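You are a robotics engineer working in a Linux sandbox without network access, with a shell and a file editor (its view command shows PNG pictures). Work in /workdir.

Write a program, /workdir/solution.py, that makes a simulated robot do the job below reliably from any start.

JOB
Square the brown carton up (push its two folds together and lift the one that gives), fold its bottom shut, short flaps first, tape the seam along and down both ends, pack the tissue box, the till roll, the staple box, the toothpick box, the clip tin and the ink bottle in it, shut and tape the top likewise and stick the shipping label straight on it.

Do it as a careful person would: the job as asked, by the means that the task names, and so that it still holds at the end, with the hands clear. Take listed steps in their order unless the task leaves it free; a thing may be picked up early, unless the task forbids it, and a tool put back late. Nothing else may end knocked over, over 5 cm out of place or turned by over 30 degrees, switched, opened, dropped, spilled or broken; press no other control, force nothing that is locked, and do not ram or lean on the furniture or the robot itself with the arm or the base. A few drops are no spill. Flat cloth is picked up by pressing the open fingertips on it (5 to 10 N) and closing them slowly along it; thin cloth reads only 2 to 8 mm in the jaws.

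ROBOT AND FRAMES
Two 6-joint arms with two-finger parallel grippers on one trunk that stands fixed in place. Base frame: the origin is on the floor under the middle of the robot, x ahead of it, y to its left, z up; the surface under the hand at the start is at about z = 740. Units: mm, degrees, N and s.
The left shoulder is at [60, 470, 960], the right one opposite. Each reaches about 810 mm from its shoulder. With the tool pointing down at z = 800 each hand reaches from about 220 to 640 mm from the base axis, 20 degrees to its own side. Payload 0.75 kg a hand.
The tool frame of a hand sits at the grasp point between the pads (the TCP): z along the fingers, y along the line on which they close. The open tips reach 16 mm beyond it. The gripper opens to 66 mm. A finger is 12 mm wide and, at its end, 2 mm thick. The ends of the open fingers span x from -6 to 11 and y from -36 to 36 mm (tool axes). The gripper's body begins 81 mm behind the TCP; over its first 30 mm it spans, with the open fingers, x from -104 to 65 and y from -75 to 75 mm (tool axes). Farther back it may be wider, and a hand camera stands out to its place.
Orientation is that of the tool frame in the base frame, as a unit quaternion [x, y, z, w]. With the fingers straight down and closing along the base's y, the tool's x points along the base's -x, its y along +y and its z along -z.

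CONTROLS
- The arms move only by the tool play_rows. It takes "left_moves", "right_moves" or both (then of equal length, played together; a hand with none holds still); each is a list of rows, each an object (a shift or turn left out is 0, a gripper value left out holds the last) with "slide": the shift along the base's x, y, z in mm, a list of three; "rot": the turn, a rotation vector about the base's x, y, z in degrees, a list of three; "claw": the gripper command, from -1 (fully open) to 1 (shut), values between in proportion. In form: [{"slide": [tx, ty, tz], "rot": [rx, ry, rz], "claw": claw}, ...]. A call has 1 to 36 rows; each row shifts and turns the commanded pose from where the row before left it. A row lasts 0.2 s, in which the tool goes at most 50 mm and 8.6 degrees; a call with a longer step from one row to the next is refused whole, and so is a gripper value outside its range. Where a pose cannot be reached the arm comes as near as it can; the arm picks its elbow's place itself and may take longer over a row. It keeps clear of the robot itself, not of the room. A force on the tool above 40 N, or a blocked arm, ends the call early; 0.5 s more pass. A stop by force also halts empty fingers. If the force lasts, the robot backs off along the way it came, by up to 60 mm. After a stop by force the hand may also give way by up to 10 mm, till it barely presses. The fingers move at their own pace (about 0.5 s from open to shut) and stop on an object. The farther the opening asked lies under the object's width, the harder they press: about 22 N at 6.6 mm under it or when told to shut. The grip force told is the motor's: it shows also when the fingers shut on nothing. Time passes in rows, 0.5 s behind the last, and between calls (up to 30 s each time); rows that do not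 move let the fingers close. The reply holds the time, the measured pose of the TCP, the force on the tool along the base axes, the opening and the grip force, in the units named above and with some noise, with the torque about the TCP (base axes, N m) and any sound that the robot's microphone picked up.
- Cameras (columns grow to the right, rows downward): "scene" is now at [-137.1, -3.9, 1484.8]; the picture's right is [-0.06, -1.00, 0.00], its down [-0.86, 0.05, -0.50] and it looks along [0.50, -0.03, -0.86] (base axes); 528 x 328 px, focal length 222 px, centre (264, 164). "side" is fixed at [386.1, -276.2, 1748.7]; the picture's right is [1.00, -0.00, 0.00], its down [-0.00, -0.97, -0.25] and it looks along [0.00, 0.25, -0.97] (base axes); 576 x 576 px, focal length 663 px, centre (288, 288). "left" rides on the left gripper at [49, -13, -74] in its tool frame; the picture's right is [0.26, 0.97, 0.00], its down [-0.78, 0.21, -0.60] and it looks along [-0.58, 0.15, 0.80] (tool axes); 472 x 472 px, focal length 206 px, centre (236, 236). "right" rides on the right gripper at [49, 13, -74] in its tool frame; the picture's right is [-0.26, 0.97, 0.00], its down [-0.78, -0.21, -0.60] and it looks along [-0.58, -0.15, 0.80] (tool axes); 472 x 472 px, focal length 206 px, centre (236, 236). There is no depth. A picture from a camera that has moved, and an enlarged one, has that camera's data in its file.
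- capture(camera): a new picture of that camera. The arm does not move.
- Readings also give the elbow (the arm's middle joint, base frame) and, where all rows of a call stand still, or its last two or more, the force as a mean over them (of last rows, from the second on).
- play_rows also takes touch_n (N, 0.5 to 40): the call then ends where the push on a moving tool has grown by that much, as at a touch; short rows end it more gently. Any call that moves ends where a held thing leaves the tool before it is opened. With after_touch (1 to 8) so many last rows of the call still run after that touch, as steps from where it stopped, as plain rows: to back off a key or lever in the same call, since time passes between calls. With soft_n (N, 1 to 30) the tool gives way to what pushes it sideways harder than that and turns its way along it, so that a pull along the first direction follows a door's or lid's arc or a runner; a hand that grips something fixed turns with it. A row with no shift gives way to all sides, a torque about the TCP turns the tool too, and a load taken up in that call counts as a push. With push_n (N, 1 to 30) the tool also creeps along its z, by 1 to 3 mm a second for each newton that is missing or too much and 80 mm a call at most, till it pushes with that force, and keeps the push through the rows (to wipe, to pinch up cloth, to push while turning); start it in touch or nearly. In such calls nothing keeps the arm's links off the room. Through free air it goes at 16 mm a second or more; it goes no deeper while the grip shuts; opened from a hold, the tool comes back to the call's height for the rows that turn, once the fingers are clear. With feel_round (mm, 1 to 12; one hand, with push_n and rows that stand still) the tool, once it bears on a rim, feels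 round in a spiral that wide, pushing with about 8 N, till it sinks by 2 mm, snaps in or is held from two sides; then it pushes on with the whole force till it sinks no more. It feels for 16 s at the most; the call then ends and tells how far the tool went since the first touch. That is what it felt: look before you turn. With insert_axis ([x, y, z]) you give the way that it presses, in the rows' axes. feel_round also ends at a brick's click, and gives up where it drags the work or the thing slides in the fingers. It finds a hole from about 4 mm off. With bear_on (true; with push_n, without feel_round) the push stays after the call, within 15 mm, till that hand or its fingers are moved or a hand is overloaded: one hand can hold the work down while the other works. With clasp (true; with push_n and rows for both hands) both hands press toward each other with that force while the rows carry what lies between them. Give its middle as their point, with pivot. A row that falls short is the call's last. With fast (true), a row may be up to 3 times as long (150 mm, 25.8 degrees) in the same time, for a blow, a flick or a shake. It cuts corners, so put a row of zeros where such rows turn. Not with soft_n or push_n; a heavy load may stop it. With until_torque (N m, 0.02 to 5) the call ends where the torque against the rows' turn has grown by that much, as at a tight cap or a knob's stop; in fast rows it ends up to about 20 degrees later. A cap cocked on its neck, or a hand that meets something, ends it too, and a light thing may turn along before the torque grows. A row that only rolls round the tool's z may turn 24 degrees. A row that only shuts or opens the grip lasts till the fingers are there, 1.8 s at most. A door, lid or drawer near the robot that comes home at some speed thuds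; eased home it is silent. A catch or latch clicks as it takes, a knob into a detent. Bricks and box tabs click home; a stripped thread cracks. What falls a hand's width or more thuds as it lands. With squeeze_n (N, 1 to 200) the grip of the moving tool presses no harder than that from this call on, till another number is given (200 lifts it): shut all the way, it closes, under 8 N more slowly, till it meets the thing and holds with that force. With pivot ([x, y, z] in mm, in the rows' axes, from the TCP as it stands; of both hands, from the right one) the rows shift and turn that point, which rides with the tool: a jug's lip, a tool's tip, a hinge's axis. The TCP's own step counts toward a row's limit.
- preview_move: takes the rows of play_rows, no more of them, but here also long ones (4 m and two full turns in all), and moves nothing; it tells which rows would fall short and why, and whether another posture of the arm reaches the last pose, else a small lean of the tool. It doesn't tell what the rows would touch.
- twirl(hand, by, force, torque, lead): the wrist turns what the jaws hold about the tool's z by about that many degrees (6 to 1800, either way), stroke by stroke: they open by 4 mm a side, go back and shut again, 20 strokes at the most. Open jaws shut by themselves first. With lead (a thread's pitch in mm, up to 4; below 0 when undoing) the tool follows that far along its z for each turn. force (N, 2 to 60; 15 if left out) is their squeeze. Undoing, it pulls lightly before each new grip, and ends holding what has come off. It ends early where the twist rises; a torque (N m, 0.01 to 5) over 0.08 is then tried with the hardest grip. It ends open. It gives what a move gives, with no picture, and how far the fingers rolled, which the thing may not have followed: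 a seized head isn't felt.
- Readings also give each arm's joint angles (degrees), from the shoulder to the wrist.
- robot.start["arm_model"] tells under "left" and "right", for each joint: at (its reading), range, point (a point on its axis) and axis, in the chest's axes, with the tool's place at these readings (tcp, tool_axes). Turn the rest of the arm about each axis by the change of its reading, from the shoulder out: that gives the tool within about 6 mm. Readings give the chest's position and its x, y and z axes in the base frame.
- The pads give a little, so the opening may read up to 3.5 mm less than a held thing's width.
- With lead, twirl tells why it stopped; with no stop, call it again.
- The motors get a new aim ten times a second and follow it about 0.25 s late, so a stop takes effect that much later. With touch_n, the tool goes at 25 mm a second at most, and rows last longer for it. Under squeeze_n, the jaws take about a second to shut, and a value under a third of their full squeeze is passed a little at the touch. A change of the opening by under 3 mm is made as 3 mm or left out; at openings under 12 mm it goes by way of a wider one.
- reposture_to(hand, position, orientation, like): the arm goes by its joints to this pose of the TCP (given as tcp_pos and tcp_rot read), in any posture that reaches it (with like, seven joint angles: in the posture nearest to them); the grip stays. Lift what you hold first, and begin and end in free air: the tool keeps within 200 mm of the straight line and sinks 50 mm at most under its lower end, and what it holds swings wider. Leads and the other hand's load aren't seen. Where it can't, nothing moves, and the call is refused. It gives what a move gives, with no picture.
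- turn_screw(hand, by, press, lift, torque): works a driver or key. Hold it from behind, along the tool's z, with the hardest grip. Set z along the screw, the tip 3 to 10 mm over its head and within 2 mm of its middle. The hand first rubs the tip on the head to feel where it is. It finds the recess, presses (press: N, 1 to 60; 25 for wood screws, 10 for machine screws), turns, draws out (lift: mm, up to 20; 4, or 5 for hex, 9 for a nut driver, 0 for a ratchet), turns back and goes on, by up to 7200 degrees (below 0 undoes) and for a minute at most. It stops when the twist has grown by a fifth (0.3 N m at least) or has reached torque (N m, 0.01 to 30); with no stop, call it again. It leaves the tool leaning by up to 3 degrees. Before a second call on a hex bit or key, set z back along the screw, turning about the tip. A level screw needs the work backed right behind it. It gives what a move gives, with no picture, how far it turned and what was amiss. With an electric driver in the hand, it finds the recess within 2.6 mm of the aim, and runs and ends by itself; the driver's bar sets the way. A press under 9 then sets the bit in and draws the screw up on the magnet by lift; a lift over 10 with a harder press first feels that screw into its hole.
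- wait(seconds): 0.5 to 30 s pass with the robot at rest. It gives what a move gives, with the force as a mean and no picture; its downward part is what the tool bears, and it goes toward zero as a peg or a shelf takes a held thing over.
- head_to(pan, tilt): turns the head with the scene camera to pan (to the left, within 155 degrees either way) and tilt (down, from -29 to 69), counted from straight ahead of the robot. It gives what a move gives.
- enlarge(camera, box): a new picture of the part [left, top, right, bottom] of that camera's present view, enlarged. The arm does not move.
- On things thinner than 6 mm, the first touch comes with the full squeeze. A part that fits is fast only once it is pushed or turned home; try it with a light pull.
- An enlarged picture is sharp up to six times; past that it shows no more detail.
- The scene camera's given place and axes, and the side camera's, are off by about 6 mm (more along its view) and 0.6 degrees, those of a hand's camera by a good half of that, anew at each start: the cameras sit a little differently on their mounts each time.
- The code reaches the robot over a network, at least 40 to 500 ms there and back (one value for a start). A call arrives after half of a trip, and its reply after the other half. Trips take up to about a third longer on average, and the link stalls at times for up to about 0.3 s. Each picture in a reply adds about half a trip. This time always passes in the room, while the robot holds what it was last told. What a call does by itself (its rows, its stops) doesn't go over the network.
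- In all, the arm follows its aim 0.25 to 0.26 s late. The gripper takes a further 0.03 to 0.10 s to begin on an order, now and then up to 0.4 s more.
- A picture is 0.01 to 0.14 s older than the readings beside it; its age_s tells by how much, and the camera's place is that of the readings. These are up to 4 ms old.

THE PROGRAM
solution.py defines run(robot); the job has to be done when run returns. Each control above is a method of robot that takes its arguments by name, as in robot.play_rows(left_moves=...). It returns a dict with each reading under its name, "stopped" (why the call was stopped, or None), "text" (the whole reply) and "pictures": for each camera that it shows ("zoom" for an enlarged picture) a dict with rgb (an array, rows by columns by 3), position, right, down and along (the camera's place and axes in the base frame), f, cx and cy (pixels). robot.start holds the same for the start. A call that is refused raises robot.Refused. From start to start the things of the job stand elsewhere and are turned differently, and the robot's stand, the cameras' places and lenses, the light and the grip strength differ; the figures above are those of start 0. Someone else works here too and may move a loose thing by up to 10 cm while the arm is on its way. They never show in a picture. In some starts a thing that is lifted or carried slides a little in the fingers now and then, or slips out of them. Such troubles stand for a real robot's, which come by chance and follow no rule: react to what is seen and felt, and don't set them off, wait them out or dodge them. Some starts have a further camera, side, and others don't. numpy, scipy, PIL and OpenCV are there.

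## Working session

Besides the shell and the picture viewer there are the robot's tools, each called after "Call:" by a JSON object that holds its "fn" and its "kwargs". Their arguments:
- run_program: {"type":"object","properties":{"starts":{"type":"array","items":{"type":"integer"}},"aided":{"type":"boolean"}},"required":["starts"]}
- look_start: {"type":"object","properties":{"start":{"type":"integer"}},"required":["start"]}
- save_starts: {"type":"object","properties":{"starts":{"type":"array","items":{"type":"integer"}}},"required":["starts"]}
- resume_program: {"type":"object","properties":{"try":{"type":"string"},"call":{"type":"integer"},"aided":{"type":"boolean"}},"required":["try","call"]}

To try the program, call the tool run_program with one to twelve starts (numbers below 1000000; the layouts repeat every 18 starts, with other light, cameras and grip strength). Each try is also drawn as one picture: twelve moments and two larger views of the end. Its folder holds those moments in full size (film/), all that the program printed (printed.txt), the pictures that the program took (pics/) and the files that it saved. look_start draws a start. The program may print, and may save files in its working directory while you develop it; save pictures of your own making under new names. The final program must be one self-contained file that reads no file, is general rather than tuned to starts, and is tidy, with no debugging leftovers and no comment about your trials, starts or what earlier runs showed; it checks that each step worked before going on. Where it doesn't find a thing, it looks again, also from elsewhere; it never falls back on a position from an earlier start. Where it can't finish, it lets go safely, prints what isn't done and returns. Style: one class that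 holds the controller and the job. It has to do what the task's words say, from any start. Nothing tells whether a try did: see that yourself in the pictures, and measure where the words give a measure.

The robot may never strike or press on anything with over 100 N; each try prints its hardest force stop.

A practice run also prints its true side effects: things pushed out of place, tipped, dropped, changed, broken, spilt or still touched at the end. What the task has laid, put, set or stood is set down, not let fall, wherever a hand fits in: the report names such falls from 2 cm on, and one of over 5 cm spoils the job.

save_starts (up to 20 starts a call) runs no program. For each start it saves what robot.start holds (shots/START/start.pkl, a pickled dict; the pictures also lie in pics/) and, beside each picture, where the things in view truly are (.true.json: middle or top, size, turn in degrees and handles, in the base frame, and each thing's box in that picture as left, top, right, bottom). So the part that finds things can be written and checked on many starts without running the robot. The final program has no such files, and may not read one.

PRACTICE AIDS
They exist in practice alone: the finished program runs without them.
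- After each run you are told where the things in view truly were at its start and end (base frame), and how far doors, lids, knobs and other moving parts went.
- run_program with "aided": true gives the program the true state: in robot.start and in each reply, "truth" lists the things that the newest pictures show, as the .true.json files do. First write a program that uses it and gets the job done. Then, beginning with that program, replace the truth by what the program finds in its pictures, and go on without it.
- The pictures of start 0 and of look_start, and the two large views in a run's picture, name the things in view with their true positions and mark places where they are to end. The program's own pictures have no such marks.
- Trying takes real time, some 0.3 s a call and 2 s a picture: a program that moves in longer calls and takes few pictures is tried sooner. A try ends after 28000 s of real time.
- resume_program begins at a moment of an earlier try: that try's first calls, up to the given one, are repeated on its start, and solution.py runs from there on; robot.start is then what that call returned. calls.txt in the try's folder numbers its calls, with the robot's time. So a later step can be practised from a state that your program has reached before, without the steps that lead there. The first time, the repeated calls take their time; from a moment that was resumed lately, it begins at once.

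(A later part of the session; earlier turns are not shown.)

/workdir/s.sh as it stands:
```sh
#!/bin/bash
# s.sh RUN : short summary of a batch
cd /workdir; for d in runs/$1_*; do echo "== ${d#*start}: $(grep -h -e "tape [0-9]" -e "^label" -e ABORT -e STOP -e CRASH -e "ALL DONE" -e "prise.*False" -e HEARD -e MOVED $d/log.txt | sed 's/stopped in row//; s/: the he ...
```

Call:
{"fn": "run_program", "kwargs": {"starts": [301,304,306,307,308,309,310,311,312,313], "aided": true}}

```text
start 301: the program ran to its end; ended at 1540 s after 1030 calls; force stops 0; side effects: none; picture: runs/148_start301/film.png
truly, at the start (base frame, mm): tissue box middle [664.0, 107.0, 768.0], turned -115.0 degrees; brown carton inside top [466.0, -198.0, 823.0], turned -99.0 degrees; till roll middle [522.0, 172.0, 776.0], turned 155.0 degrees; staple box middle [704.0, 195.0, 761.0], turned -115.0 degrees; toothpick box middle [563.0, 260.0, 763.0], turned -115.0 degrees; clip tin middle [634.0, 228.0, 762.0], turned 155.0 degrees; ink bottle middle [593.0, 139.0, 779.0], turned 155.0 degrees; shipping label middle [545.0, 35.0, 823.0], turned 155.0 degrees; brown carton left bottom flap middle [427.0, -167.0, 748.0], turned to 0.0 degrees (shut 90.0, open 0.0); brown carton front bottom flap middle [420.0, -191.0, 742.0], turned to 0.0 degrees (shut 90.0, open 0.0); brown carton back bottom flap middle [396.0, -349.0, 751.0], turned to 0.0 degrees (shut 90.0, open 0.0); brown carton left wall middle [514.0, -180.0, 748.0], turned to 2.0 degrees (shut 90.0, open 0.0); label feeder middle [534.0, 11.0, 785.0], turned 155.0 degrees; brown carton back wall middle [486.0, -363.0, 751.0], turned to 178.0 degrees (shut 90.0, open 0.0); brown carton left top flap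 middle [600.0, -194.0, 748.0], turned to 0.0 degrees (shut 90.0, open 0.0)
truly, at the end (base frame, mm): brown carton middle [465.0, -212.0, 792.0], turned -88.0 degrees; tissue box middle [413.0, -269.0, 767.0], turned 137.0 degrees; brown carton inside top [384.0, -215.0, 748.0], turned -88.0 degrees; till roll middle [419.0, -156.0, 776.0], turned 99.0 degrees; staple box middle [355.0, -171.0, 760.0], turned -46.0 degrees; toothpick box middle [357.0, -170.0, 788.0], turned -46.0 degrees; clip tin middle [416.0, -270.0, 801.0], turned 53.0 degrees; ink bottle middle [335.0, -226.0, 775.0], turned -46.0 degrees; shipping label middle [340.0, -182.0, 845.0], turned -179.0 degrees; red tape gun middle [450.0, -595.0, 777.0], turned 14.0 degrees; brown carton right top flap middle [384.0, -284.0, 839.0], turned to 90.0 degrees (shut 90.0, open 0.0); brown carton right wall middle [387.0, -324.0, 792.0], turned to 88.0 degrees (shut 90.0, open 0.0); tape gun board middle [471.0, -596.0, 744.0], turned -76.0 degrees; brown carton back top flap middle [343.0, -221.0, 843.0], turned to 90.3 degrees (shut 90.0, open 0.0); brown carton front top flap middle [425.0, -214.0, 843.0], turned to 90.1 degrees (shut 90.0, open 0.0); brown carton back wall middle [302.0, -223.0, 792.0], turned to 92.0 degrees (shut 90.0, open 0.0)
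truly, parts that move: brown carton left bottom flap turns from 90 (shut) to 0 (open) degrees: 0 at the start, -0.6 to 95.8 on the way, 89.7 at the end; brown carton front bottom flap turns from 90 (shut) to 0 (open) degrees: 0 at the start, -2 to 90.3 on the way, 90 at the end; brown carton back bottom flap turns from 90 (shut) to 0 (open) degrees: 0 at the start, -6.6 to 90.3 on the way, 90 at the end; brown carton left wall turns from 90 (shut) to 0 (open) degrees: 2 at the start, 2 to 135 on the way, 88 at the end; brown carton back wall turns from 90 (shut) to 0 (open) degrees: 178 at the start, 45 to 178 on the way, 92 at the end; brown carton left top flap turns from 90 (shut) to 0 (open) degrees: 0 at the start, -2.1 to 100.9 on the way, 90 at the end; brown carton back top flap turns from 90 (shut) to 0 (open) degrees: 0 at the start, 0 to 90.3 on the way, 90.3 at the end; brown carton right bottom flap turns from 90 (shut) to 0 (open) degrees: -0 at the start, -0 to 103.6 on the way, 89.8 at the end

start 304: the program ran to its end; ended at 1392 s after 921 calls; force stops 1, the hardest at 40 N; side effects: none; picture: runs/148_start304/film.png
truly, at the start (base frame, mm): tissue box middle [549.0, 166.0, 768.0], turned -105.0 degrees; brown carton inside top [495.0, -169.0, 823.0], turned -109.0 degrees; till roll middle [398.0, 206.0, 776.0], turned 165.0 degrees; staple box middle [574.0, 259.0, 761.0], turned -105.0 degrees; toothpick box middle [423.0, 300.0, 763.0], turned -105.0 degrees; clip tin middle [499.0, 279.0, 762.0], turned 165.0 degrees; ink bottle middle [473.0, 186.0, 779.0], turned 165.0 degrees; shipping label middle [443.0, 75.0, 823.0], turned 165.0 degrees; label feeder middle [437.0, 50.0, 785.0], turned 165.0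 degrees; goods board middle [464.0, 152.0, 744.0], turned 165.0 degrees; brown carton left bottom flap middle [463.0, -131.0, 748.0], turned to 0.0 degrees (shut 90.0, open 0.0); brown carton front bottom flap middle [451.0, -154.0, 742.0], turned to 0.0 degrees (shut 90.0, open 0.0); brown carton back bottom flap middle [400.0, -306.0, 751.0], turned to 0.0 degrees (shut 90.0, open 0.0); brown carton left wall middle [545.0, -159.0, 748.0], turned to 2.0 degrees (shut 90.0, open 0.0); brown carton back wall middle [487.0, -335.0, 751.0], turned to 178.0 degrees (shut 90.0, open 0.0); brown carton left top flap middle [628.0, -187.0, 748.0], turned to 0.0 degrees (shut 90.0, open 0.0)
truly, at the end (base frame, mm): brown carton middle [493.0, -206.0, 792.0], turned -86.0 degrees; tissue box middle [440.0, -262.0, 767.0], turned -40.0 degrees; brown carton inside top [411.0, -211.0, 748.0], turned -86.0 degrees; till roll middle [450.0, -147.0, 776.0], turned 75.0 degrees; staple box middle [382.0, -166.0, 760.0], turned -43.0 degrees; toothpick box middle [382.0, -163.0, 788.0], turned 137.0 degrees; clip tin middle [440.0, -260.0, 801.0], turned 141.0 degrees; ink bottle middle [362.0, -220.0, 775.0], turned -104.0 degrees; shipping label middle [369.0, -188.0, 845.0], turned -177.0 degrees; brown carton right top flap middle [415.0, -277.0, 839.0], turned to 90.0 degrees (shut 90.0, open 0.0); red tape gun middle [514.0, -564.0, 777.0], turned 12.0 degrees; brown carton right wall middle [418.0, -318.0, 792.0], turned to 89.6 degrees (shut 90.0, open 0.0); tape gun board middle [530.0, -568.0, 744.0], turned -79.0 degrees; brown carton back top flap middle [370.0, -215.0, 843.0], turned to 90.3 degrees (shut 90.0, open 0.0); brown carton front top flap middle [452.0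, -208.0, 843.0], turned to 90.2 degrees (shut 90.0, open 0.0); brown carton back wall middle [329.0, -217.0, 792.0], turned to 90.4 degrees (shut 90.0, open 0.0)
truly, parts that move: brown carton left bottom flap turns from 90 (shut) to 0 (open) degrees: 0 at the start, 0 to 98.1 on the way, 89.7 at the end; brown carton front bottom flap turns from 90 (shut) to 0 (open) degrees: 0 at the start, -5.1 to 90.3 on the way, 90 at the end; brown carton back bottom flap turns from 90 (shut) to 0 (open) degrees: 0 at the start, -8.5 to 90.3 on the way, 90 at the end; brown carton left wall turns from 90 (shut) to 0 (open) degrees: 2 at the start, 2 to 135 on the way, 89.6 at the end; brown carton back wall turns from 90 (shut) to 0 (open) degrees: 178 at the start, 45 to 178 on the way, 90.4 at the end; brown carton left top flap turns from 90 (shut) to 0 (open) degrees: 0 at the start, -2.5 to 97.9 on the way, 90 at the end; brown carton back top flap turns from 90 (shut) to 0 (open) degrees: 0 at the start, 0 to 90.3 on the way, 90.3 at the end; brown carton right bottom flap turns from 90 (shut) to 0 (open) degrees: -0 at the start, -0 to 104.9 on the way, 89.8 at the end

start 306: the program ran to its end; ended at 1416 s after 874 calls; force stops 1, the hardest at 44 N; side effects: none; picture: runs/148_start306/film.png
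truly, at the start (base frame, mm): brown carton middle [420.0, -77.0, 742.0], turned -102.0 degrees; tissue box middle [375.0, 215.0, 768.0], turned 78.0 degrees; brown carton inside top [376.0, -68.0, 823.0], turned -102.0 degrees; till roll middle [528.0, 184.0, 776.0], turned -12.0 degrees; staple box middle [355.0, 120.0, 761.0], turned 78.0 degrees; toothpick box middle [508.0, 88.0, 763.0], turned 78.0 degrees; clip tin middle [432.0, 104.0, 762.0], turned -12.0 degrees; ink bottle middle [451.0, 199.0, 779.0], turned -12.0 degrees; shipping label middle [474.0, 312.0, 823.0], turned -12.0 degrees; brown carton left wall middle [425.0, -52.0, 748.0], turned to 2.0 degrees (shut 90.0, open 0.0); brown carton back wall middle [386.0, -233.0, 751.0], turned to 178.0 degrees (shut 90.0, open 0.0); brown carton left bottom flap middle [340.0, -34.0, 748.0], turned to 0.0 degrees (shut 90.0, open 0.0); brown carton front bottom flap middle [331.0, -58.0, 742.0], turned to 0.0 degrees (shut 90.0, open 0.0); brown carton left top flap middle [511.0, -71.0, 748.0], turned to 0.0 degrees (shut 90.0, open 0.0); brown carton front top flap middle [509.0, -96.0, 742.0], turned to 0.0 degrees (shut 90.0, open 0.0); brown carton back bottom flap middle [297.0, -214.0, 751.0], turned to 0.0 degrees (shut 90.0, open 0.0)
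truly, at the end (base frame, mm): brown carton middle [454.0, -192.0, 792.0], turned -86.0 degrees; tissue box middle [404.0, -248.0, 767.0], turned 140.0 degrees; brown carton inside top [372.0, -197.0, 748.0], turned -86.0 degrees; staple box middle [345.0, -155.0, 760.0], turned 137.0 degrees; toothpick box middle [345.0, -153.0, 788.0], turned 136.0 degrees; clip tin middle [404.0, -251.0, 801.0], turned -112.0 degrees; ink bottle middle [325.0, -208.0, 775.0], turned -60.0 degrees; shipping label middle [331.0, -179.0, 845.0], turned -176.0 degrees; red tape gun middle [366.0, -465.0, 777.0], turned 5.0 degrees; tape gun board middle [384.0, -468.0, 744.0], turned -85.0 degrees; brown carton right top flap middle [376.0, -266.0, 839.0], turned to 90.0 degrees (shut 90.0, open 0.0); brown carton right wall middle [379.0, -306.0, 792.0], turned to 88.0 degrees (shut 90.0, open 0.0); label feeder middle [479.0, 337.0, 785.0], turned -12.0 degrees; brown carton back top flap middle [331.0, -205.0, 843.0], turned to 90.3 degrees (shut 90.0, open 0.0); brown carton front top flap middle [413.0, -194.0, 843.0], turned to 90.2 degrees (shut 90.0, open 0.0); brown carton back wall middle [291.0, -208.0, 792.0], turned to 92.0 degrees (shut 90.0, open 0.0)
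truly, parts that move: brown carton left wall turns from 90 (shut) to 0 (open) degrees: 2 at the start, 2 to 135 on the way, 88 at the end; brown carton back wall turns from 90 (shut) to 0 (open) degrees: 178 at the start, 45 to 178 on the way, 92 at the end; brown carton left bottom flap turns from 90 (shut) to 0 (open) degrees: 0 at the start, -0.5 to 99.6 on the way, 89.7 at the end; brown carton front bottom flap turns from 90 (shut) to 0 (open) degrees: 0 at the start, -1.5 to 90.3 on the way, 90 at the end; brown carton left top flap turns from 90 (shut) to 0 (open) degrees: 0 at the start, -2.9 to 95.8 on the way, 90 at the end; brown carton front top flap turns from 90 (shut) to 0 (open) degrees: 0 at the start, -7.4 to 90.3 on the way, 90.2 at the end; brown carton back bottom flap turns from 90 (shut) to 0 (open) degrees: 0 at the start, -6.8 to 90.3 on the way, 90 at the end; brown carton back top flap turns from 90 (shut) to 0 (open) degrees: 0 at the start, -3 to 90.3 on the way, 90.3 at the end

start 307: the program ran to its end; ended at 349 s after 205 calls; force stops 0; side effects: tc carton back bottom is still touched; tc carton front bottom is still touched; picture: runs/148_start307/film.png
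truly, at the start (base frame, mm): tissue box middle [415.0, 258.0, 768.0], turned 2.0 degrees; brown carton inside top [443.0, -63.0, 823.0], turned -111.0 degrees; till roll middle [421.0, 102.0, 776.0], turned -88.0 degrees; staple box middle [319.0, 254.0, 761.0], turned 2.0 degrees; toothpick box middle [325.0, 98.0, 763.0], turned 2.0 degrees; clip tin middle [322.0, 176.0, 762.0], turned -88.0 degrees; ink bottle middle [418.0, 180.0, 779.0], turned -88.0 degrees; shipping label middle [533.0, 184.0, 823.0], turned -88.0 degrees; brown carton back bottom flap middle [341.0, -195.0, 751.0], turned to 0.0 degrees (shut 90.0, open 0.0); brown carton front bottom flap middle [400.0, -46.0, 742.0], turned to 0.0 degrees (shut 90.0, open 0.0); brown carton left bottom flap middle [413.0, -24.0, 748.0], turned to 0.0 degrees (shut 90.0, open 0.0); brown carton back wall middle [426.0, -228.0, 751.0], turned to 178.0 degrees (shut 90.0, open 0.0); brown carton left wall middle [494.0, -56.0, 748.0], turned to 2.0 degrees (shut 90.0, open 0.0); goods board middle [453.0, 181.0, 744.0], turned -88.0 degrees; label feeder middle [559.0, 185.0, 785.0], turned -88.0 degrees; brown carton back top flap middle [511.0, -262.0, 751.0], turned to 0.0 degrees (shut 90.0, open 0.0)
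truly, at the end (base frame, mm): brown carton middle [246.0, -213.0, 866.0], turned -89.0 degrees; tissue box middle [415.0, 258.0, 768.0], turned 2.0 degrees; brown carton inside top [324.0, -211.0, 916.0], turned -89.0 degrees; till roll middle [421.0, 102.0, 776.0], turned -88.0 degrees; staple box middle [319.0, 254.0, 761.0], turned 2.0 degrees; toothpick box middle [325.0, 98.0, 763.0], turned 2.0 degrees; clip tin middle [322.0, 176.0, 762.0], turned -88.0 degrees; ink bottle middle [418.0, 180.0, 779.0], turned -88.0 degrees; shipping label middle [533.0, 184.0, 823.0], turned -88.0 degrees; brown carton back bottom flap middle [378.0, -214.0, 958.0], turned to 38.4 degrees (shut 90.0, open 0.0); brown carton left bottom flap middle [322.0, -147.0, 919.0], turned to 88.8 degrees (shut 90.0, open 0.0); brown carton front bottom flap middle [277.0, -212.0, 937.0], turned to 62.9 degrees (shut 90.0, open 0.0); brown carton left wall middle [325.0, -106.0, 872.0], turned to 88.5 degrees (shut 90.0, open 0.0); brown carton right bottom flap middle [327.0, -279.0, 920.0], turned to 87.8 degrees (shut 90.0, open 0.0); brown carton back wall middle [409.0, -213.0, 878.0], turned to 91.5 degrees (shut 90.0, open 0.0); brown carton left top flap middle [332.0, -105.0, 785.0], turned to -1.6 degrees (shut 90.0, open 0.0)
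truly, parts that move: brown carton back bottom flap turns from 90 (shut) to 0 (open) degrees: 0 at the start, -6.8 to 38.4 on the way, 38.4 at the end; brown carton front bottom flap turns from 90 (shut) to 0 (open) degrees: 0 at the start, -1.5 to 62.9 on the way, 62.9 at the end; brown carton left bottom flap turns from 90 (shut) to 0 (open) degrees: 0 at the start, -0.9 to 95 on the way, 88.8 at the end; brown carton back wall turns from 90 (shut) to 0 (open) degrees: 178 at the start, 45 to 178 on the way, 91.5 at the end; brown carton left wall turns from 90 (shut) to 0 (open) degrees: 2 at the start, 2 to 135 on the way, 88.5 at the end; brown carton back top flap turns from 90 (shut) to 0 (open) degrees: 0 at the start, 0 to 1.5 on the way, 1.5 at the end; brown carton right bottom flap turns from 90 (shut) to 0 (open) degrees: -0 at the start, -0 to 108.4 on the way, 87.8 at the end; brown carton left top flap turns from 90 (shut) to 0 (open) degrees: 0 at the start, -1.6 to 0 on the way, -1.6 at the end

start 308: the program ran to its end; ended at 1492 s after 816 calls; force stops 0; side effects: none; picture: runs/148_start308/film.png
truly, at the start (base frame, mm): brown carton middle [441.0, -155.0, 742.0], turned -102.0 degrees; tissue box middle [403.0, 194.0, 768.0], turned 1.0 degrees; brown carton inside top [397.0, -146.0, 823.0], turned -102.0 degrees; till roll middle [406.0, 38.0, 776.0], turned -89.0 degrees; staple box middle [306.0, 192.0, 761.0], turned 1.0 degrees; toothpick box middle [309.0, 36.0, 763.0], turned 1.0 degrees; clip tin middle [308.0, 114.0, 762.0], turned -89.0 degrees; ink bottle middle [405.0, 116.0, 779.0], turned -89.0 degrees; shipping label middle [520.0, 118.0, 823.0], turned -89.0 degrees; goods board middle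 [440.0, 117.0, 744.0], turned -89.0 degrees; label feeder middle [546.0, 119.0, 785.0], turned -89.0 degrees; brown carton left bottom flap middle [361.0, -112.0, 748.0], turned to 0.0 degrees (shut 90.0, open 0.0); brown carton front bottom flap middle [351.0, -136.0, 742.0], turned to 0.0 degrees (shut 90.0, open 0.0); brown carton left wall middle [446.0, -131.0, 748.0], turned to 2.0 degrees (shut 90.0, open 0.0); brown carton back bottom flap middle [317.0, -292.0, 751.0], turned to 0.0 degrees (shut 90.0, open 0.0); brown carton back wall middle [406.0, -312.0, 751.0], turned to 178.0 degrees (shut 90.0, open 0.0)
truly, at the end (base frame, mm): brown carton middle [437.0, -207.0, 792.0], turned -89.0 degrees; tissue box middle [384.0, -265.0, 767.0], turned -42.0 degrees; brown carton inside top [355.0, -209.0, 748.0], turned -89.0 degrees; till roll middle [394.0, -149.0, 776.0], turned -126.0 degrees; staple box middle [329.0, -163.0, 760.0], turned -46.0 degrees; toothpick box middle [329.0, -163.0, 788.0], turned 135.0 degrees; clip tin middle [387.0, -263.0, 801.0], turned 169.0 degrees; ink bottle middle [302.0, -219.0, 775.0], turned 25.0 degrees; shipping label middle [318.0, -184.0, 845.0], turned -180.0 degrees; red tape gun middle [415.0, -550.0, 777.0], turned 3.0 degrees; tape gun board middle [426.0, -551.0, 744.0], turned -88.0 degrees; brown carton right top flap middle [356.0, -278.0, 839.0], turned to 89.9 degrees (shut 90.0, open 0.0); brown carton right wall middle [358.0, -318.0, 792.0], turned to 88.1 degrees (shut 90.0, open 0.0); brown carton back top flap middle [314.0, -215.0, 843.0], turned to 90.2 degrees (shut 90.0, open 0.0); brown carton front top flap middle [396.0, -208.0, 843.0], turned to 90.1 degrees (shut 90.0, open 0.0);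 brown carton back wall middle [274.0, -216.0, 792.0], turned to 91.9 degrees (shut 90.0, open 0.0)
truly, parts that move: brown carton left bottom flap turns from 90 (shut) to 0 (open) degrees: 0 at the start, 0 to 95.2 on the way, 89.7 at the end; brown carton front bottom flap turns from 90 (shut) to 0 (open) degrees: 0 at the start, -1.7 to 90.3 on the way, 90 at the end; brown carton left wall turns from 90 (shut) to 0 (open) degrees: 2 at the start, 2 to 134.1 on the way, 88.1 at the end; brown carton back bottom flap turns from 90 (shut) to 0 (open) degrees: 0 at the start, -7.2 to 90.3 on the way, 90 at the end; brown carton back wall turns from 90 (shut) to 0 (open) degrees: 178 at the start, 45.9 to 178 on the way, 91.9 at the end; brown carton back top flap turns from 90 (shut) to 0 (open) degrees: 0 at the start, -1.2 to 90.3 on the way, 90.2 at the end; brown carton right bottom flap turns from 90 (shut) to 0 (open) degrees: -0 at the start, -0.3 to 106.8 on the way, 89.8 at the end; brown carton left top flap turns from 90 (shut) to 0 (open) degrees: 0 at the start, -3.3 to 95.5 on the way, 89.9 at the end

start 309: the program ran to its end; ended at 741 s after 446 calls; force stops 0; side effects: tc gun is still touched; picture: runs/148_start309/film.png
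truly, at the start (base frame, mm): brown carton middle [462.0, -32.0, 742.0], turned -90.0 degrees; tissue box middle [451.0, 301.0, 768.0], turned -5.0 degrees; brown carton inside top [417.0, -31.0, 823.0], turned -90.0 degrees; till roll middle [438.0, 145.0, 776.0], turned -95.0 degrees; staple box middle [354.0, 308.0, 761.0], turned -5.0 degrees; toothpick box middle [341.0, 153.0, 763.0], turned -5.0 degrees; clip tin middle [348.0, 231.0, 762.0], turned -95.0 degrees; ink bottle middle [444.0, 223.0, 779.0], turned -95.0 degrees; shipping label middle [559.0, 213.0, 823.0], turned -95.0 degrees; brown carton front bottom flap middle [370.0, -31.0, 742.0], turned to 0.0 degrees (shut 90.0, open 0.0); brown carton left bottom flap middle [374.0, -6.0, 748.0], turned to 0.0 degrees (shut 90.0, open 0.0); brown carton back bottom flap middle [370.0, -191.0, 751.0], turned to 0.0 degrees (shut 90.0, open 0.0); brown carton left wall middle [462.0, -6.0, 748.0], turned to 2.0 degrees (shut 90.0, open 0.0); brown carton back wall middle [462.0, -191.0, 751.0], turned to 178.0 degrees (shut 90.0, open 0.0); goods board middle [479.0, 220.0, 744.0], turned -95.0 degrees; brown carton left top flap middle [549.0, -7.0, 748.0], turned to 0.0 degrees (shut 90.0, open 0.0)
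truly, at the end (base frame, mm): brown carton middle [277.0, -146.0, 871.0], turned -88.0 degrees; tissue box middle [451.0, 301.0, 768.0], turned -5.0 degrees; brown carton inside top [359.0, -143.0, 916.0], turned -88.0 degrees; till roll middle [438.0, 145.0, 776.0], turned -95.0 degrees; staple box middle [354.0, 308.0, 761.0], turned -5.0 degrees; toothpick box middle [341.0, 153.0, 763.0], turned -5.0 degrees; clip tin middle [348.0, 231.0, 762.0], turned -95.0 degrees; ink bottle middle [444.0, 223.0, 779.0], turned -95.0 degrees; shipping label middle [559.0, 213.0, 823.0], turned -95.0 degrees; brown carton front bottom flap middle [317.0, -144.0, 922.0], turned to 90.3 degrees (shut 90.0, open 0.0); brown carton left bottom flap middle [356.0, -77.0, 918.0], turned to 90.0 degrees (shut 90.0, open 0.0); brown carton back bottom flap middle [400.0, -142.0, 922.0], turned to 90.1 degrees (shut 90.0, open 0.0); brown carton left wall middle [354.0, -36.0, 871.0], turned to 89.6 degrees (shut 90.0, open 0.0); red tape gun middle [372.0, -462.0, 968.0], turned -175.0 degrees; brown carton right bottom flap middle [362.0, -209.0, 918.0], turned to 90.0 degrees (shut 90.0, open 0.0); brown carton back wall middle [440.0, -140.0, 871.0], turned to 90.4 degrees (shut 90.0, open 0.0)
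truly, parts that move: brown carton front bottom flap turns from 90 (shut) to 0 (open) degrees: 0 at the start, -1.5 to 90.3 on the way, 90.3 at the end; brown carton left bottom flap turns from 90 (shut) to 0 (open) degrees: 0 at the start, 0 to 100.2 on the way, 90 at the end; brown carton back bottom flap turns from 90 (shut) to 0 (open) degrees: 0 at the start, -6.9 to 90.3 on the way, 90.1 at the end; brown carton left wall turns from 90 (shut) to 0 (open) degrees: 2 at the start, 2 to 135 on the way, 89.6 at the end; brown carton back wall turns from 90 (shut) to 0 (open) degrees: 178 at the start, 45 to 178 on the way, 90.4 at the end; brown carton left top flap turns from 90 (shut) to 0 (open) degrees: 0 at the start, 0 to 0 on the way, -0 at the end; brown carton front top flap turns from 90 (shut) to 0 (open) degrees: 0 at the start, -1.7 to 0 on the way, -0.6 at the end; brown carton right bottom flap turns from 90 (shut) to 0 (open) degrees: -0 at the start, -0.4 to 103.5 on the way, 90 at the end

start 310: the program ran to its end; ended at 1302 s after 853 calls; force stops 0; side effects: none; picture: runs/148_start310/film.png
truly, at the start (base frame, mm): brown carton middle [517.0, -65.0, 742.0], turned -78.0 degrees; tissue box middle [396.0, 193.0, 768.0], turned 96.0 degrees; brown carton inside top [474.0, -75.0, 823.0], turned -78.0 degrees; till roll middle [551.0, 209.0, 776.0], turned 6.0 degrees; staple box middle [406.0, 97.0, 761.0], turned 96.0 degrees; toothpick box middle [561.0, 112.0, 763.0], turned 96.0 degrees; clip tin middle [483.0, 105.0, 762.0], turned 6.0 degrees; ink bottle middle [474.0, 201.0, 779.0], turned 6.0 degrees; shipping label middle [462.0, 315.0, 823.0], turned 6.0 degrees; brown carton left bottom flap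 middle [426.0, -60.0, 748.0], turned to 0.0 degrees (shut 90.0, open 0.0); brown carton front bottom flap middle [428.0, -85.0, 742.0], turned to 0.0 degrees (shut 90.0, open 0.0); label feeder middle [460.0, 341.0, 785.0], turned 6.0 degrees; goods board middle [470.0, 236.0, 744.0], turned 6.0 degrees; brown carton back bottom flap middle [462.0, -241.0, 751.0], turned to 0.0 degrees (shut 90.0, open 0.0); brown carton left wall middle [512.0, -41.0, 748.0], turned to 2.0 degrees (shut 90.0, open 0.0); brown carton back wall middle [552.0, -221.0, 751.0], turned to 178.0 degrees (shut 90.0, open 0.0)
truly, at the end (base frame, mm): brown carton middle [510.0, -198.0, 792.0], turned -86.0 degrees; tissue box middle [460.0, -255.0, 767.0], turned -40.0 degrees; brown carton inside top [428.0, -203.0, 748.0], turned -86.0 degrees; till roll middle [464.0, -139.0, 776.0], turned -87.0 degrees; staple box middle [398.0, -154.0, 760.0], turned 136.0 degrees; toothpick box middle [398.0, -157.0, 788.0], turned -43.0 degrees; clip tin middle [458.0, -252.0, 801.0], turned -27.0 degrees; ink bottle middle [382.0, -212.0, 775.0], turned -25.0 degrees; shipping label middle [386.0, -174.0, 845.0], turned -176.0 degrees; label feeder middle [460.0, 341.0, 785.0], turned 6.0 degrees; brown carton right top flap middle [432.0, -270.0, 839.0], turned to 90.0 degrees (shut 90.0, open 0.0); brown carton right wall middle [435.0, -310.0, 792.0], turned to 89.6 degrees (shut 90.0, open 0.0); brown carton back top flap middle [387.0, -207.0, 843.0], turned to 90.3 degrees (shut 90.0, open 0.0); red tape gun middle [579.0, -453.0, 777.0], turned 3.0 degrees; tape gun board middle [586.0, -453.0, 744.0], turned -86.0 degrees; brown carton back wall middle [347.0, -210.0, 792.0], turned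 to 90.4 degrees (shut 90.0, open 0.0)
truly, parts that move: brown carton left bottom flap turns from 90 (shut) to 0 (open) degrees: 0 at the start, -1 to 98.1 on the way, 89.7 at the end; brown carton front bottom flap turns from 90 (shut) to 0 (open) degrees: 0 at the start, -0.1 to 90.3 on the way, 90 at the end; brown carton back bottom flap turns from 90 (shut) to 0 (open) degrees: 0 at the start, -8.6 to 90.3 on the way, 90 at the end; brown carton left wall turns from 90 (shut) to 0 (open) degrees: 2 at the start, 2 to 135 on the way, 89.6 at the end; brown carton back wall turns from 90 (shut) to 0 (open) degrees: 178 at the start, 45 to 178 on the way, 90.4 at the end; brown carton right bottom flap turns from 90 (shut) to 0 (open) degrees: -0 at the start, -0 to 102 on the way, 89.8 at the end; brown carton left top flap turns from 90 (shut) to 0 (open) degrees: 0 at the start, -3.3 to 96.9 on the way, 90 at the end; brown carton front top flap turns from 90 (shut) to 0 (open) degrees: 0 at the start, -7.8 to 90.3 on the way, 90.2 at the end

start 311: the program ran to its end; ended at 1615 s after 953 calls; force stops 0; side effects: none; picture: runs/148_start311/film.png
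truly, at the start (base frame, mm): brown carton middle [489.0, -182.0, 742.0], turned -91.0 degrees; tissue box middle [482.0, 43.0, 768.0], turned -178.0 degrees; brown carton inside top [445.0, -181.0, 823.0], turned -91.0 degrees; till roll middle [477.0, 199.0, 776.0], turned 92.0 degrees; staple box middle [579.0, 46.0, 761.0], turned -178.0 degrees; toothpick box middle [574.0, 202.0, 763.0], turned -178.0 degrees; clip tin middle [576.0, 124.0, 762.0], turned 92.0 degrees; ink bottle middle [479.0, 121.0, 779.0], turned 92.0 degrees; shipping label middle [365.0, 117.0, 823.0], turned 92.0 degrees; label feeder middle [339.0, 116.0, 785.0], turned 92.0 degrees; goods board middle [445.0, 119.0, 744.0], turned 92.0 degrees; brown carton left bottom flap middle [402.0, -156.0, 748.0], turned to 0.0 degrees (shut 90.0, open 0.0); brown carton front bottom flap middle [398.0, -181.0, 742.0], turned to 0.0 degrees (shut 90.0, open 0.0); brown carton back bottom flap middle [396.0, -341.0, 751.0], turned to 0.0 degrees (shut 90.0, open 0.0); brown carton left wall middle [489.0, -156.0, 748.0], turned to 2.0 degrees (shut 90.0, open 0.0); brown carton back wall middle [488.0, -341.0, 751.0], turned to 178.0 degrees (shut 90.0, open 0.0)
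truly, at the end (base frame, mm): brown carton middle [440.0, -206.0, 792.0], turned -89.0 degrees; tissue box middle [386.0, -264.0, 767.0], turned 137.0 degrees; brown carton inside top [358.0, -207.0, 748.0], turned -89.0 degrees; till roll middle [395.0, -150.0, 776.0], turned 35.0 degrees; staple box middle [331.0, -163.0, 760.0], turned -47.0 degrees; toothpick box middle [330.0, -160.0, 788.0], turned 133.0 degrees; clip tin middle [386.0, -262.0, 801.0], turned -91.0 degrees; ink bottle middle [309.0, -213.0, 775.0], turned 49.0 degrees; shipping label middle [318.0, -179.0, 845.0], turned -179.0 degrees; red tape gun middle [407.0, -596.0, 777.0], turned 4.0 degrees; tape gun board middle [423.0, -598.0, 744.0], turned -86.0 degrees; brown carton right top flap middle [357.0, -276.0, 839.0], turned to 90.0 degrees (shut 90.0, open 0.0); brown carton right wall middle [359.0, -316.0, 792.0], turned to 88.1 degrees (shut 90.0, open 0.0); brown carton back top flap middle [317.0, -213.0, 843.0], turned to 90.3 degrees (shut 90.0, open 0.0); brown carton front top flap middle [399.0, -206.0, 843.0], turned to 90.1 degrees (shut 90.0, open 0.0); brown carton back wall middle [276.0, -213.0, 792.0], turned to 91.9 degrees (shut 90.0, open 0.0)
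truly, parts that move: brown carton left bottom flap turns from 90 (shut) to 0 (open) degrees: 0 at the start, 0 to 94.3 on the way, 89.7 at the end; brown carton front bottom flap turns from 90 (shut) to 0 (open) degrees: 0 at the start, -1.5 to 90.3 on the way, 90 at the end; brown carton back bottom flap turns from 90 (shut) to 0 (open) degrees: 0 at the start, -7.4 to 90.3 on the way, 90 at the end; brown carton left wall turns from 90 (shut) to 0 (open) degrees: 2 at the start, 2 to 135 on the way, 88.1 at the end; brown carton back wall turns from 90 (shut) to 0 (open) degrees: 178 at the start, 45 to 178 on the way, 91.9 at the end; brown carton back top flap turns from 90 (shut) to 0 (open) degrees: 0 at the start, -0.5 to 90.3 on the way, 90.3 at the end; brown carton right bottom flap turns from 90 (shut) to 0 (open) degrees: -0 at the start, -0 to 103.4 on the way, 89.8 at the end; brown carton left top flap turns from 90 (shut) to 0 (open) degrees: 0 at the start, -1.8 to 99.8 on the way, 90 at the end

start 312: the program ran to its end; ended at 1465 s after 805 calls; force stops 0; side effects: none; picture: runs/148_start312/film.png
truly, at the start (base frame, mm): tissue box middle [427.0, 228.0, 768.0], turned 2.0 degrees; brown carton inside top [407.0, -127.0, 823.0], turned -82.0 degrees; till roll middle [433.0, 73.0, 776.0], turned -88.0 degrees; staple box middle [330.0, 225.0, 761.0], turned 2.0 degrees; toothpick box middle [336.0, 69.0, 763.0], turned 2.0 degrees; clip tin middle [333.0, 147.0, 762.0], turned -88.0 degrees; ink bottle middle [430.0, 150.0, 779.0], turned -88.0 degrees; shipping label middle [545.0, 155.0, 823.0], turned -88.0 degrees; brown carton left bottom flap middle [361.0, -108.0, 748.0], turned to 0.0 degrees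 (shut 90.0, open 0.0); brown carton front bottom flap middle [361.0, -133.0, 742.0], turned to 0.0 degrees (shut 90.0, open 0.0); brown carton back bottom flap middle [383.0, -292.0, 751.0], turned to 0.0 degrees (shut 90.0, open 0.0); brown carton left wall middle [448.0, -96.0, 748.0], turned to 2.0 degrees (shut 90.0, open 0.0); brown carton back wall middle [473.0, -279.0, 751.0], turned to 178.0 degrees (shut 90.0, open 0.0); goods board middle [465.0, 152.0, 744.0], turned -88.0 degrees; brown carton left top flap middle [534.0, -84.0, 748.0], turned to 0.0 degrees (shut 90.0, open 0.0); brown carton front top flap middle [542.0, -108.0, 742.0], turned to 0.0 degrees (shut 90.0, open 0.0)
truly, at the end (base frame, mm): brown carton middle [449.0, -197.0, 792.0], turned -89.0 degrees; tissue box middle [395.0, -256.0, 767.0], turned -42.0 degrees; brown carton inside top [367.0, -199.0, 748.0], turned -89.0 degrees; till roll middle [408.0, -138.0, 776.0], turned -105.0 degrees; staple box middle [337.0, -153.0, 760.0], turned -47.0 degrees; toothpick box middle [339.0, -155.0, 788.0], turned 133.0 degrees; clip tin middle [394.0, -254.0, 801.0], turned 169.0 degrees; ink bottle middle [317.0, -208.0, 775.0], turned -41.0 degrees; shipping label middle [328.0, -176.0, 845.0], turned 179.0 degrees; red tape gun middle [420.0, -487.0, 777.0], turned 0.0 degrees; tape gun board middle [438.0, -490.0, 744.0], turned -91.0 degrees; brown carton right top flap middle [367.0, -268.0, 839.0], turned to 90.0 degrees (shut 90.0, open 0.0); brown carton right wall middle [369.0, -308.0, 792.0], turned to 88.0 degrees (shut 90.0, open 0.0); brown carton back top flap middle [326.0, -205.0, 843.0], turned to 90.3 degrees (shut 90.0, open 0.0); brown carton front top flap middle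 [408.0, -198.0, 843.0], turned to 90.2 degrees (shut 90.0, open 0.0); brown carton back wall middle [285.0, -206.0, 792.0], turned to 92.0 degrees (shut 90.0, open 0.0)
truly, parts that move: brown carton left bottom flap turns from 90 (shut) to 0 (open) degrees: 0 at the start, 0 to 101 on the way, 89.7 at the end; brown carton front bottom flap turns from 90 (shut) to 0 (open) degrees: 0 at the start, -1.5 to 90.3 on the way, 90 at the end; brown carton back bottom flap turns from 90 (shut) to 0 (open) degrees: 0 at the start, -7.2 to 90.3 on the way, 90 at the end; brown carton left wall turns from 90 (shut) to 0 (open) degrees: 2 at the start, 2 to 135 on the way, 88 at the end; brown carton back wall turns from 90 (shut) to 0 (open) degrees: 178 at the start, 45 to 178 on the way, 92 at the end; brown carton left top flap turns from 90 (shut) to 0 (open) degrees: 0 at the start, -1 to 100.6 on the way, 90 at the end; brown carton front top flap turns from 90 (shut) to 0 (open) degrees: 0 at the start, -6.1 to 90.3 on the way, 90.2 at the end; brown carton right bottom flap turns from 90 (shut) to 0 (open) degrees: -0 at the start, -0 to 102.8 on the way, 89.8 at the end

start 313: the program ran to its end; ended at 1700 s after 963 calls; force stops 0; side effects: none; picture: runs/148_start313/film.png
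truly, at the start (base frame, mm): tissue box middle [421.0, 195.0, 768.0], turned 68.0 degrees; brown carton inside top [458.0, -129.0, 823.0], turned -98.0 degrees; till roll middle [565.0, 136.0, 776.0], turned -22.0 degrees; staple box middle [384.0, 105.0, 761.0], turned 68.0 degrees; toothpick box middle [529.0, 47.0, 763.0], turned 68.0 degrees; clip tin middle [456.0, 76.0, 762.0], turned -22.0 degrees; ink bottle middle [493.0, 166.0, 779.0], turned -22.0 degrees; shipping label middle [536.0, 272.0, 823.0], turned -22.0 degrees; brown carton front bottom flap middle [412.0, -123.0, 742.0], turned to 0.0 degrees (shut 90.0, open 0.0); brown carton left bottom flap middle [419.0, -99.0, 748.0], turned to 0.0 degrees (shut 90.0, open 0.0); brown carton back bottom flap middle [390.0, -281.0, 751.0], turned to 0.0 degrees (shut 90.0, open 0.0); goods board middle [506.0, 198.0, 744.0], turned -22.0 degrees; brown carton left wall middle [506.0, -111.0, 748.0], turned to 2.0 degrees (shut 90.0, open 0.0); label feeder middle [546.0, 296.0, 785.0], turned -22.0 degrees; brown carton back wall middle [481.0, -294.0, 751.0], turned to 178.0 degrees (shut 90.0, open 0.0); brown carton left top flap middle [593.0, -122.0, 748.0], turned to 0.0 degrees (shut 90.0, open 0.0)
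truly, at the end (base frame, mm): brown carton middle [466.0, -199.0, 792.0], turned -87.0 degrees; tissue box middle [413.0, -254.0, 767.0], turned 140.0 degrees; brown carton inside top [385.0, -204.0, 748.0], turned -87.0 degrees; till roll middle [422.0, -139.0, 776.0], turned -115.0 degrees; staple box middle [359.0, -159.0, 760.0], turned 136.0 degrees; toothpick box middle [353.0, -154.0, 788.0], turned 136.0 degrees; clip tin middle [418.0, -256.0, 801.0], turned -121.0 degrees; ink bottle middle [340.0, -212.0, 775.0], turned 47.0 degrees; shipping label middle [339.0, -171.0, 845.0], turned -178.0 degrees; red tape gun middle [456.0, -511.0, 777.0], turned -10.0 degrees; tape gun board middle [467.0, -519.0, 744.0], turned -100.0 degrees; brown carton right top flap middle [388.0, -270.0, 839.0], turned to 90.0 degrees (shut 90.0, open 0.0); brown carton right wall middle [391.0, -311.0, 792.0], turned to 89.8 degrees (shut 90.0, open 0.0); brown carton back top flap middle [343.0, -207.0, 843.0], turned to 90.2 degrees (shut 90.0, open 0.0); brown carton front top flap middle [426.0, -201.0, 843.0], turned to 90.1 degrees (shut 90.0, open 0.0); label feeder middle [546.0, 296.0, 785.0], turned -22.0 degrees
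truly, parts that move: brown carton front bottom flap turns from 90 (shut) to 0 (open) degrees: 0 at the start, -1.5 to 90.3 on the way, 90 at the end; brown carton left bottom flap turns from 90 (shut) to 0 (open) degrees: 0 at the start, -0.3 to 97.2 on the way, 89.7 at the end; brown carton back bottom flap turns from 90 (shut) to 0 (open) degrees: 0 at the start, -7.7 to 90.3 on the way, 90 at the end; brown carton left wall turns from 90 (shut) to 0 (open) degrees: 2 at the start, 2 to 135 on the way, 89.8 at the end; brown carton back wall turns from 90 (shut) to 0 (open) degrees: 178 at the start, 45 to 178 on the way, 90.2 at the end; brown carton left top flap turns from 90 (shut) to 0 (open) degrees: 0 at the start, -1.2 to 100 on the way, 89.9 at the end; brown carton right bottom flap turns from 90 (shut) to 0 (open) degrees: -0 at the start, -0 to 103.1 on the way, 89.7 at the end; brown carton front top flap turns from 90 (shut) to 0 (open) degrees: 0 at the start, -6 to 90.3 on the way, 90.1 at the end
```

```bash
cd /workdir && ./s.sh 148; for s in 307 309; do echo; echo == $s; tail -22 runs/148_start$s/log.txt | cut -c1-220; done; for s in 304 306; do grep -B4 -A3 STOP runs/148_start$s/log.txt | cut -c1-200; done
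```

```text
== 301: [136] STOP  2 (right) left;[336] T 877777766 998776766;[354] STOP  3 (right) left;[981] T 555555544 987766666;label creep dz [-1, -1, 0, 0, 1, 0, -1];label q=0.83 at [-37 -43] yaw -1.1;ALL DONE;
== 304: [94] STOP  4 (left): the force on the tool passed its limit at 40 N (the readings are from after the ;prise 0.5 False ground 30.9 dent 14;[385] T 999987530 654443333;[405] STOP  3 (right) left;[871] T 433433444 977767787;label creep dz [0, 0, 1, 0, 0, -1, -2, 0];label q=0.83 at [-26 -41] yaw -0.3;ALL DONE;
== 306: [92] STOP  4 (right): the force on the tool passed its limit at 44 N (the readings are from after the;prise 0.5 False ground 2.0 dent 1;[357] T 555555555 999999999;[823] T 766556555 999999999;label creep dz [-2, -1, 0, 0, -1, 0, 0];label q=0.82 at [-24 -40] yaw 0.1;ALL DONE;
== 307: [136] STOP  2 (right) left;CRASH RuntimeError('the carton is not to be seen') [('shut', 1642), ('fold_far_flap', 1613), ('find_box', 2377), ('find_box', 1254)];
== 308: [338] T 999999999 976544434;[356] STOP  3 (right) left;[762] T 455655675 644333333;label creep dz [0, 0, 1, -2, 0, 1, 0];label q=0.78 at [-29 -37] yaw -0.8;ALL DONE;
== 309: [125] STOP  3 (right) left;CRASH RuntimeError('the tape gun is not in the hand') [('tape', 1879), ('put_gun_back', 1770), ('hang_gun', 1740), ('find_grasp', 2403), ('find_grasp', 1727)];
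== 310: [123] STOP  1 (right) left;[322] T 455556565 665554444;[342] STOP  3 (right) left;[797] T 554545541 333322211;label creep dz [-3, 0, 0, 0, 0, 0, -2];label q=0.83 at [-34 -41] yaw 0.7;ALL DONE;
== 311: [333] T 899999999 654443433;[370] closer left staple box MOVED q=0.18;[901] T 556677777 544443333;label creep dz [0, -1, 0, 0, 0, 0, 2];label q=0.84 at [-32 -39] yaw -0.2;ALL DONE;
== 312: [140] STOP  3 (right) left;[329] T 556655555 999877555;[349] STOP  2 (right) left;[367] closer left staple box MOVED q=0.11;[755] T 554544541 886665655;label creep dz [-1, 0, 0, 1, -1, 0, 1];label q=0.83 at [-27 -39] yaw -1.8;ALL DONE;
== 313: [137] STOP  2 (right) left;[280] ABORT InterruptedError('no tape comes off the gun');[281] HEARD rip, snap;[426] T 877666555 998876765;[777] STOP  7 (right) left;[913] T 556565556 999888777;label creep dz [1, 2, 3, 4, 4, 1, -2];label q=0.83 at [-36 -45] yaw -1.5;ALL DONE;

== 307
[110] box L [ 368 -174 -100   40    0    0    0    0] q=0.66x2 off [10 25  0 38] err [-3  2  0  1  0  0  0  0] dz -2
prise 0.5 True ground 1.1 dent 8
[120] th=135 span=148 | l e=[ -2  -2 -14] r=2 f=[4 0 2] op=24 | r e=[0 3 7] r=1 f=[-5  0 -4] op=24
[131] box L [ 399 -190 -100   77    0    0    0    0] q=0.68x4 off [ 2  7  0 -1] err [-5  3  0  0  0  0  0  0] dz -0
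   [136] STOP stopped in row 2 (right hand): the held thing left the tool; the commanded pose is now the measured one
[136] RESYNC left [ 0.2  0.5  0.8  0.2 -0.5  0.5]
[136] RESYNC right [-0.1 -0.4 -0.5  0.5  0.1 -1. ]
[138] release | r e=[ 4 -5  6] r=1 f=[-3 -1 -1] op=2
[143] box U [ 388 -191  -76   68    1    0    0    0] q=0.62x2 off [ 8  9 -1 -9] err [-4  2  0  0  1  0 -1  0] dz -1
CHECKPOINT 143 shut t=225
[151] release | r e=[ 0 -3 -2] r=0 f=[0 0 0] op=3
[156] box U [ 393 -203  -68   83   -1    1    0   21] q=0.56 off [13 -3  7 -7] err [-4  2  0  0  0  1  0  0] dz -1
[163] release | r e=[ 1 -1 -2] r=0 f=[ 0 -1 -4] op=3
[168] box U [ 376 -197  -72   86   -2   24    0   21] q=0.58 off [-4  3  3 -4] err [-2  2  0  0  0  1  0  0] dz -1
[171] box U [ 376 -197  -72   86   -2   24    1   21] q=0.57 off [ 0  0  0 -4] err [-2  2  0  0  0  1  1  0] dz -1
[175] box U [ 372 -187  -71   88   -2  109   -2  103] q=0.56 off [-3 10  1  2] err [-4  3  0  0  0  1  0 12] dz -1
[189] box U [ 369 -192  -76   88   57   85   13   85] q=0.53x6 off [-5 -5 -5  0] err [-4  3  1 -1 -4 -2 -1 -4] dz -5
[191] box U [ 356 -196  -82   90   59   86   32   83] q=0.56x6 off [-12  -4  -7   2] err [-4  3  0  0 -2 -2  0 -5] dz -1
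[193] box U [ 342 -201  -84   88   58   87   34   82] q=0.54x6 off [-14  -5  -2  -1] err [-5  4  0  0 -4  0  0 -6] dz -1
[195] box U [ 330 -205  -86   88   58   86   35   82] q=0.52x12 off [-12  -4  -2   0] err [-7  4  1 -1 -3 -1  0 -7] dz 1
[199] box U [ 324 -207  -87   88   58   79   38   82] q=0.43x36 off [-6 -2 -1  0] err [-7  5  1  0 -4 -9  1 -7] dz 0
CRASH RuntimeError('the carton is not to be seen') [('shut', 1642), ('fold_far_flap', 1613), ('find_box', 2377), ('find_box', 1254)]

== 309
[401] -31 0 12 8 0 7 at [-32  -1  12] lean 9 a=-33 pin [-19   0   0] wag [-1  0] q=0.67 TRUE [-33  -5  11] st [8 8 1] rip
[403] -6 0 12 8 0 7 at [-8 -1 12] lean 9 a=-33 pin [-19  -1   0] wag [0 0] q=0.66 TRUE [-8 -4 10] st [9 8 1] rip
[405] 19 0 12 8 0 7 at [18  0 13] lean 9 a=-33 pin [-18  -1   1] wag [0 0] q=0.64 TRUE [18 -1 10] st [8 7 1] rip
[407] 44 0 12 8 0 7 at [46  0 12] lean 9 a=-33 pin [-19  -1   1] wag [-1  0] q=0.64 TRUE [45 -2 11] st [8 7 1] rip
[409] 69 0 12 8 0 7 at [69  1 12] lean 9 a=-33 pin [-19   0   0] wag [0 0] q=0.64 TRUE [69  0 10] st [8 6 1] rip
[411] 94 0 12 8 0 7 at [93  1 12] lean 9 a=-34 pin [-19   0   0] wag [-1  0] q=0.66 TRUE [93 -2 10] st [8 6 1] rip
[413] 94 0 16 8 0 0 at [99  3 16] lean 8 a=-33 pin [-19  -1   0] wag [-1  0] q=0.64 TRUE [98  1 15] st [5 4 1] 
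[415] 106 0 26 25 0 0 at [106   5  27] lean 25 a=-33 pin [-20   0  -1] wag [-1  0] q=0.65 TRUE [104   2  28] st [ 6  1 -1] 
[417] 122 0 22 55 0 0 at [126   5  24] lean 56 a=-34 pin [-21   3  -3] wag [-1  1] q=0.61 TRUE [124   2  26] st [ 5 -2 -5] 
[419] 134 0 6 74 0 0 at [141   3   5] lean 74 a=-34 pin [-21   3  -2] wag [-1  2] q=0.61 TRUE [139   2   7] st [ 2 -5 -6] 
[421] 132 0 -12 80 0 0 at [136   2 -15] lean 80 a=-34 pin [-21   2  -1] wag [-1  2] q=0.61 TRUE [134   1 -14] st [ 0 -6 -5] 
[423] 132 0 -12 80 0 0 at [134   2 -13] lean 81 a=-33 pin [-21   0  -1] wag [-1  3] q=0.62 TRUE [133   3 -13] st [-1 -6 -5] 
[425] 120.5 0 -12 80 -2.475 0 at [119   2 -18] lean 80 a=-32 pin [-22   1  -1] wag [-2  5] q=0.63 TRUE [119   2 -18] st [-1 -4 -5] 
[427] 120.5 0 -12 80 -4.5 0 at [119  -1 -10] lean 82 a=-32 pin [-21   1  -1] wag [-2  5] q=0.62 TRUE [118  -1 -10] st [-1 -3 -3] rip
[429] 120.5 0 -22 80 -4.5 0 at [118  -1 -18] lean 81 a=-32 pin [-22   1   0] wag [-2  5] q=0.63 TRUE [118   0 -20] st [-1 -3 -5] rip
[431] 120.5 0 -32 80 -4.5 0 at [119   0 -32] lean 81 a=-32 pin [-22   0   1] wag [-2  5] q=0.64 TRUE [119   1 -33] st [-1 -3 -6] 
[433] 120.5 0 -41 80 -4.5 0 at [119  -1 -41] lean 81 a=-32 pin [-22   0   0] wag [-2  5] q=0.64 TRUE [118  -1 -42] st [-1 -2 -5] rip
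[435] 120.5 0 -41 65 -3 0 at [118   3 -39] lean 67 a=-32 pin [-21   0   0] wag [-1  6] q=0.66 TRUE [117   3 -40] st [-1 -5 -7] 
[437] 120.5 0 -41 52 -3 0 at [125  10 -43] lean 51 a=-31 pin [-20  -1   1] wag [0 9] q=0.62 TRUE [122   8 -42] st [ -1  -8 -10] rip
[439] 120.5 0 -41 45 -3 0 at [124   6 -45] lean 46 a=-31 pin [-21   0   0] wag [-1 10] q=0.64 TRUE [121   2 -43] st [ -1 -10 -10] rip
[441] 120.5 0 -41 38 -3 0 at [123   0 -44] lean 39 a=-31 pin [-22   1   0] wag [-1 13] q=0.67 TRUE [121  -3 -43] st [ -1 -10 -12] snap
CRASH RuntimeError('the tape gun is not in the hand') [('tape', 1879), ('put_gun_back', 1770), ('hang_gun', 1740), ('find_grasp', 2403), ('find_grasp', 1727)]
CHECKPOINT 67 square_up t=86
[76] box L [ 416 -275 -109    2    0    0    0    0] q=0.65 off [ 4 -1 -1  0] err [0 3 1 1 0 0 0 0] dz 0
   [84] TEXT left hand out of reach, approached as far as the arm can: row 1 (row 1: the arm would meet the robot's body; short by 4.0 mm and 0.0 degrees)
[86] box L [ 365 -281  -93    2    0    0    0    0] q=0.64 off [-1  3 -4  0] err [ 1  3  1  0  1  0  0 -2] dz 0
   [94] STOP stopped in row 4 (left hand): the force on the tool passed its limit at 40 N (the readings are from after the 
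[94] RESYNC left [ 4.6  4.5  2.   0.6 -3.2  0.4]
[94] RESYNC right [-0.8  0.8  1.   1.2 -1.3 -2.5]
[115] box L [ 371 -240  -97    2    0    0    0    0] q=0.64x2 off [ 6 42 -5  0] err [ 1  2  1  0  1  0  0 -1] dz -0
--
[378] box U [ 396 -194  -87   90   83   89   91   90] q=0.61x2 off [-5  2 -2  0] err [ 1  2  1  0 -7 -1  0  0] dz -1
[385] tape 999999999999999999999 999987530 654443333
CHECKPOINT 386 turn_over t=564
[399] box L [ 419 -194  -83   91    0    0    0    0] q=0.67x2 off [-1 -1  4  1] err [ 0  3  0  0  0  1 -1  0] dz 0
   [405] STOP stopped in row 3 (right hand): the held thing left the tool; the commanded pose is now the measured one
[405] RESYNC left [-0.5  0.1 -0.2  0.2  0.1 -0.4]
[405] RESYNC right [ 0.7 -0.6  0.3  0.6  0.1 -1.3]
[407] release | r e=[-1  3  4] r=1 f=[-3 -1  0] op=2
views 21 flat [ 416.6  -75.9 -102.2]
CHECKPOINT 68 square_up t=102
   [92] STOP stopped in row 4 (right hand): the force on the tool passed its limit at 44 N (the readings are from after the
[92] RESYNC left [ 0.5  0.8  0.2  0.9 -1.3 -1.1]
[92] RESYNC right [ 3.9  0.1 -0.8  2.6 -0.2 -0.5]
[100] box L [ 370 -187  -98    2    0    0    0    0] q=0.68x2 off [-11 -21   7   0] err [-4  1  0  0  0  0  0  0] dz 0
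```

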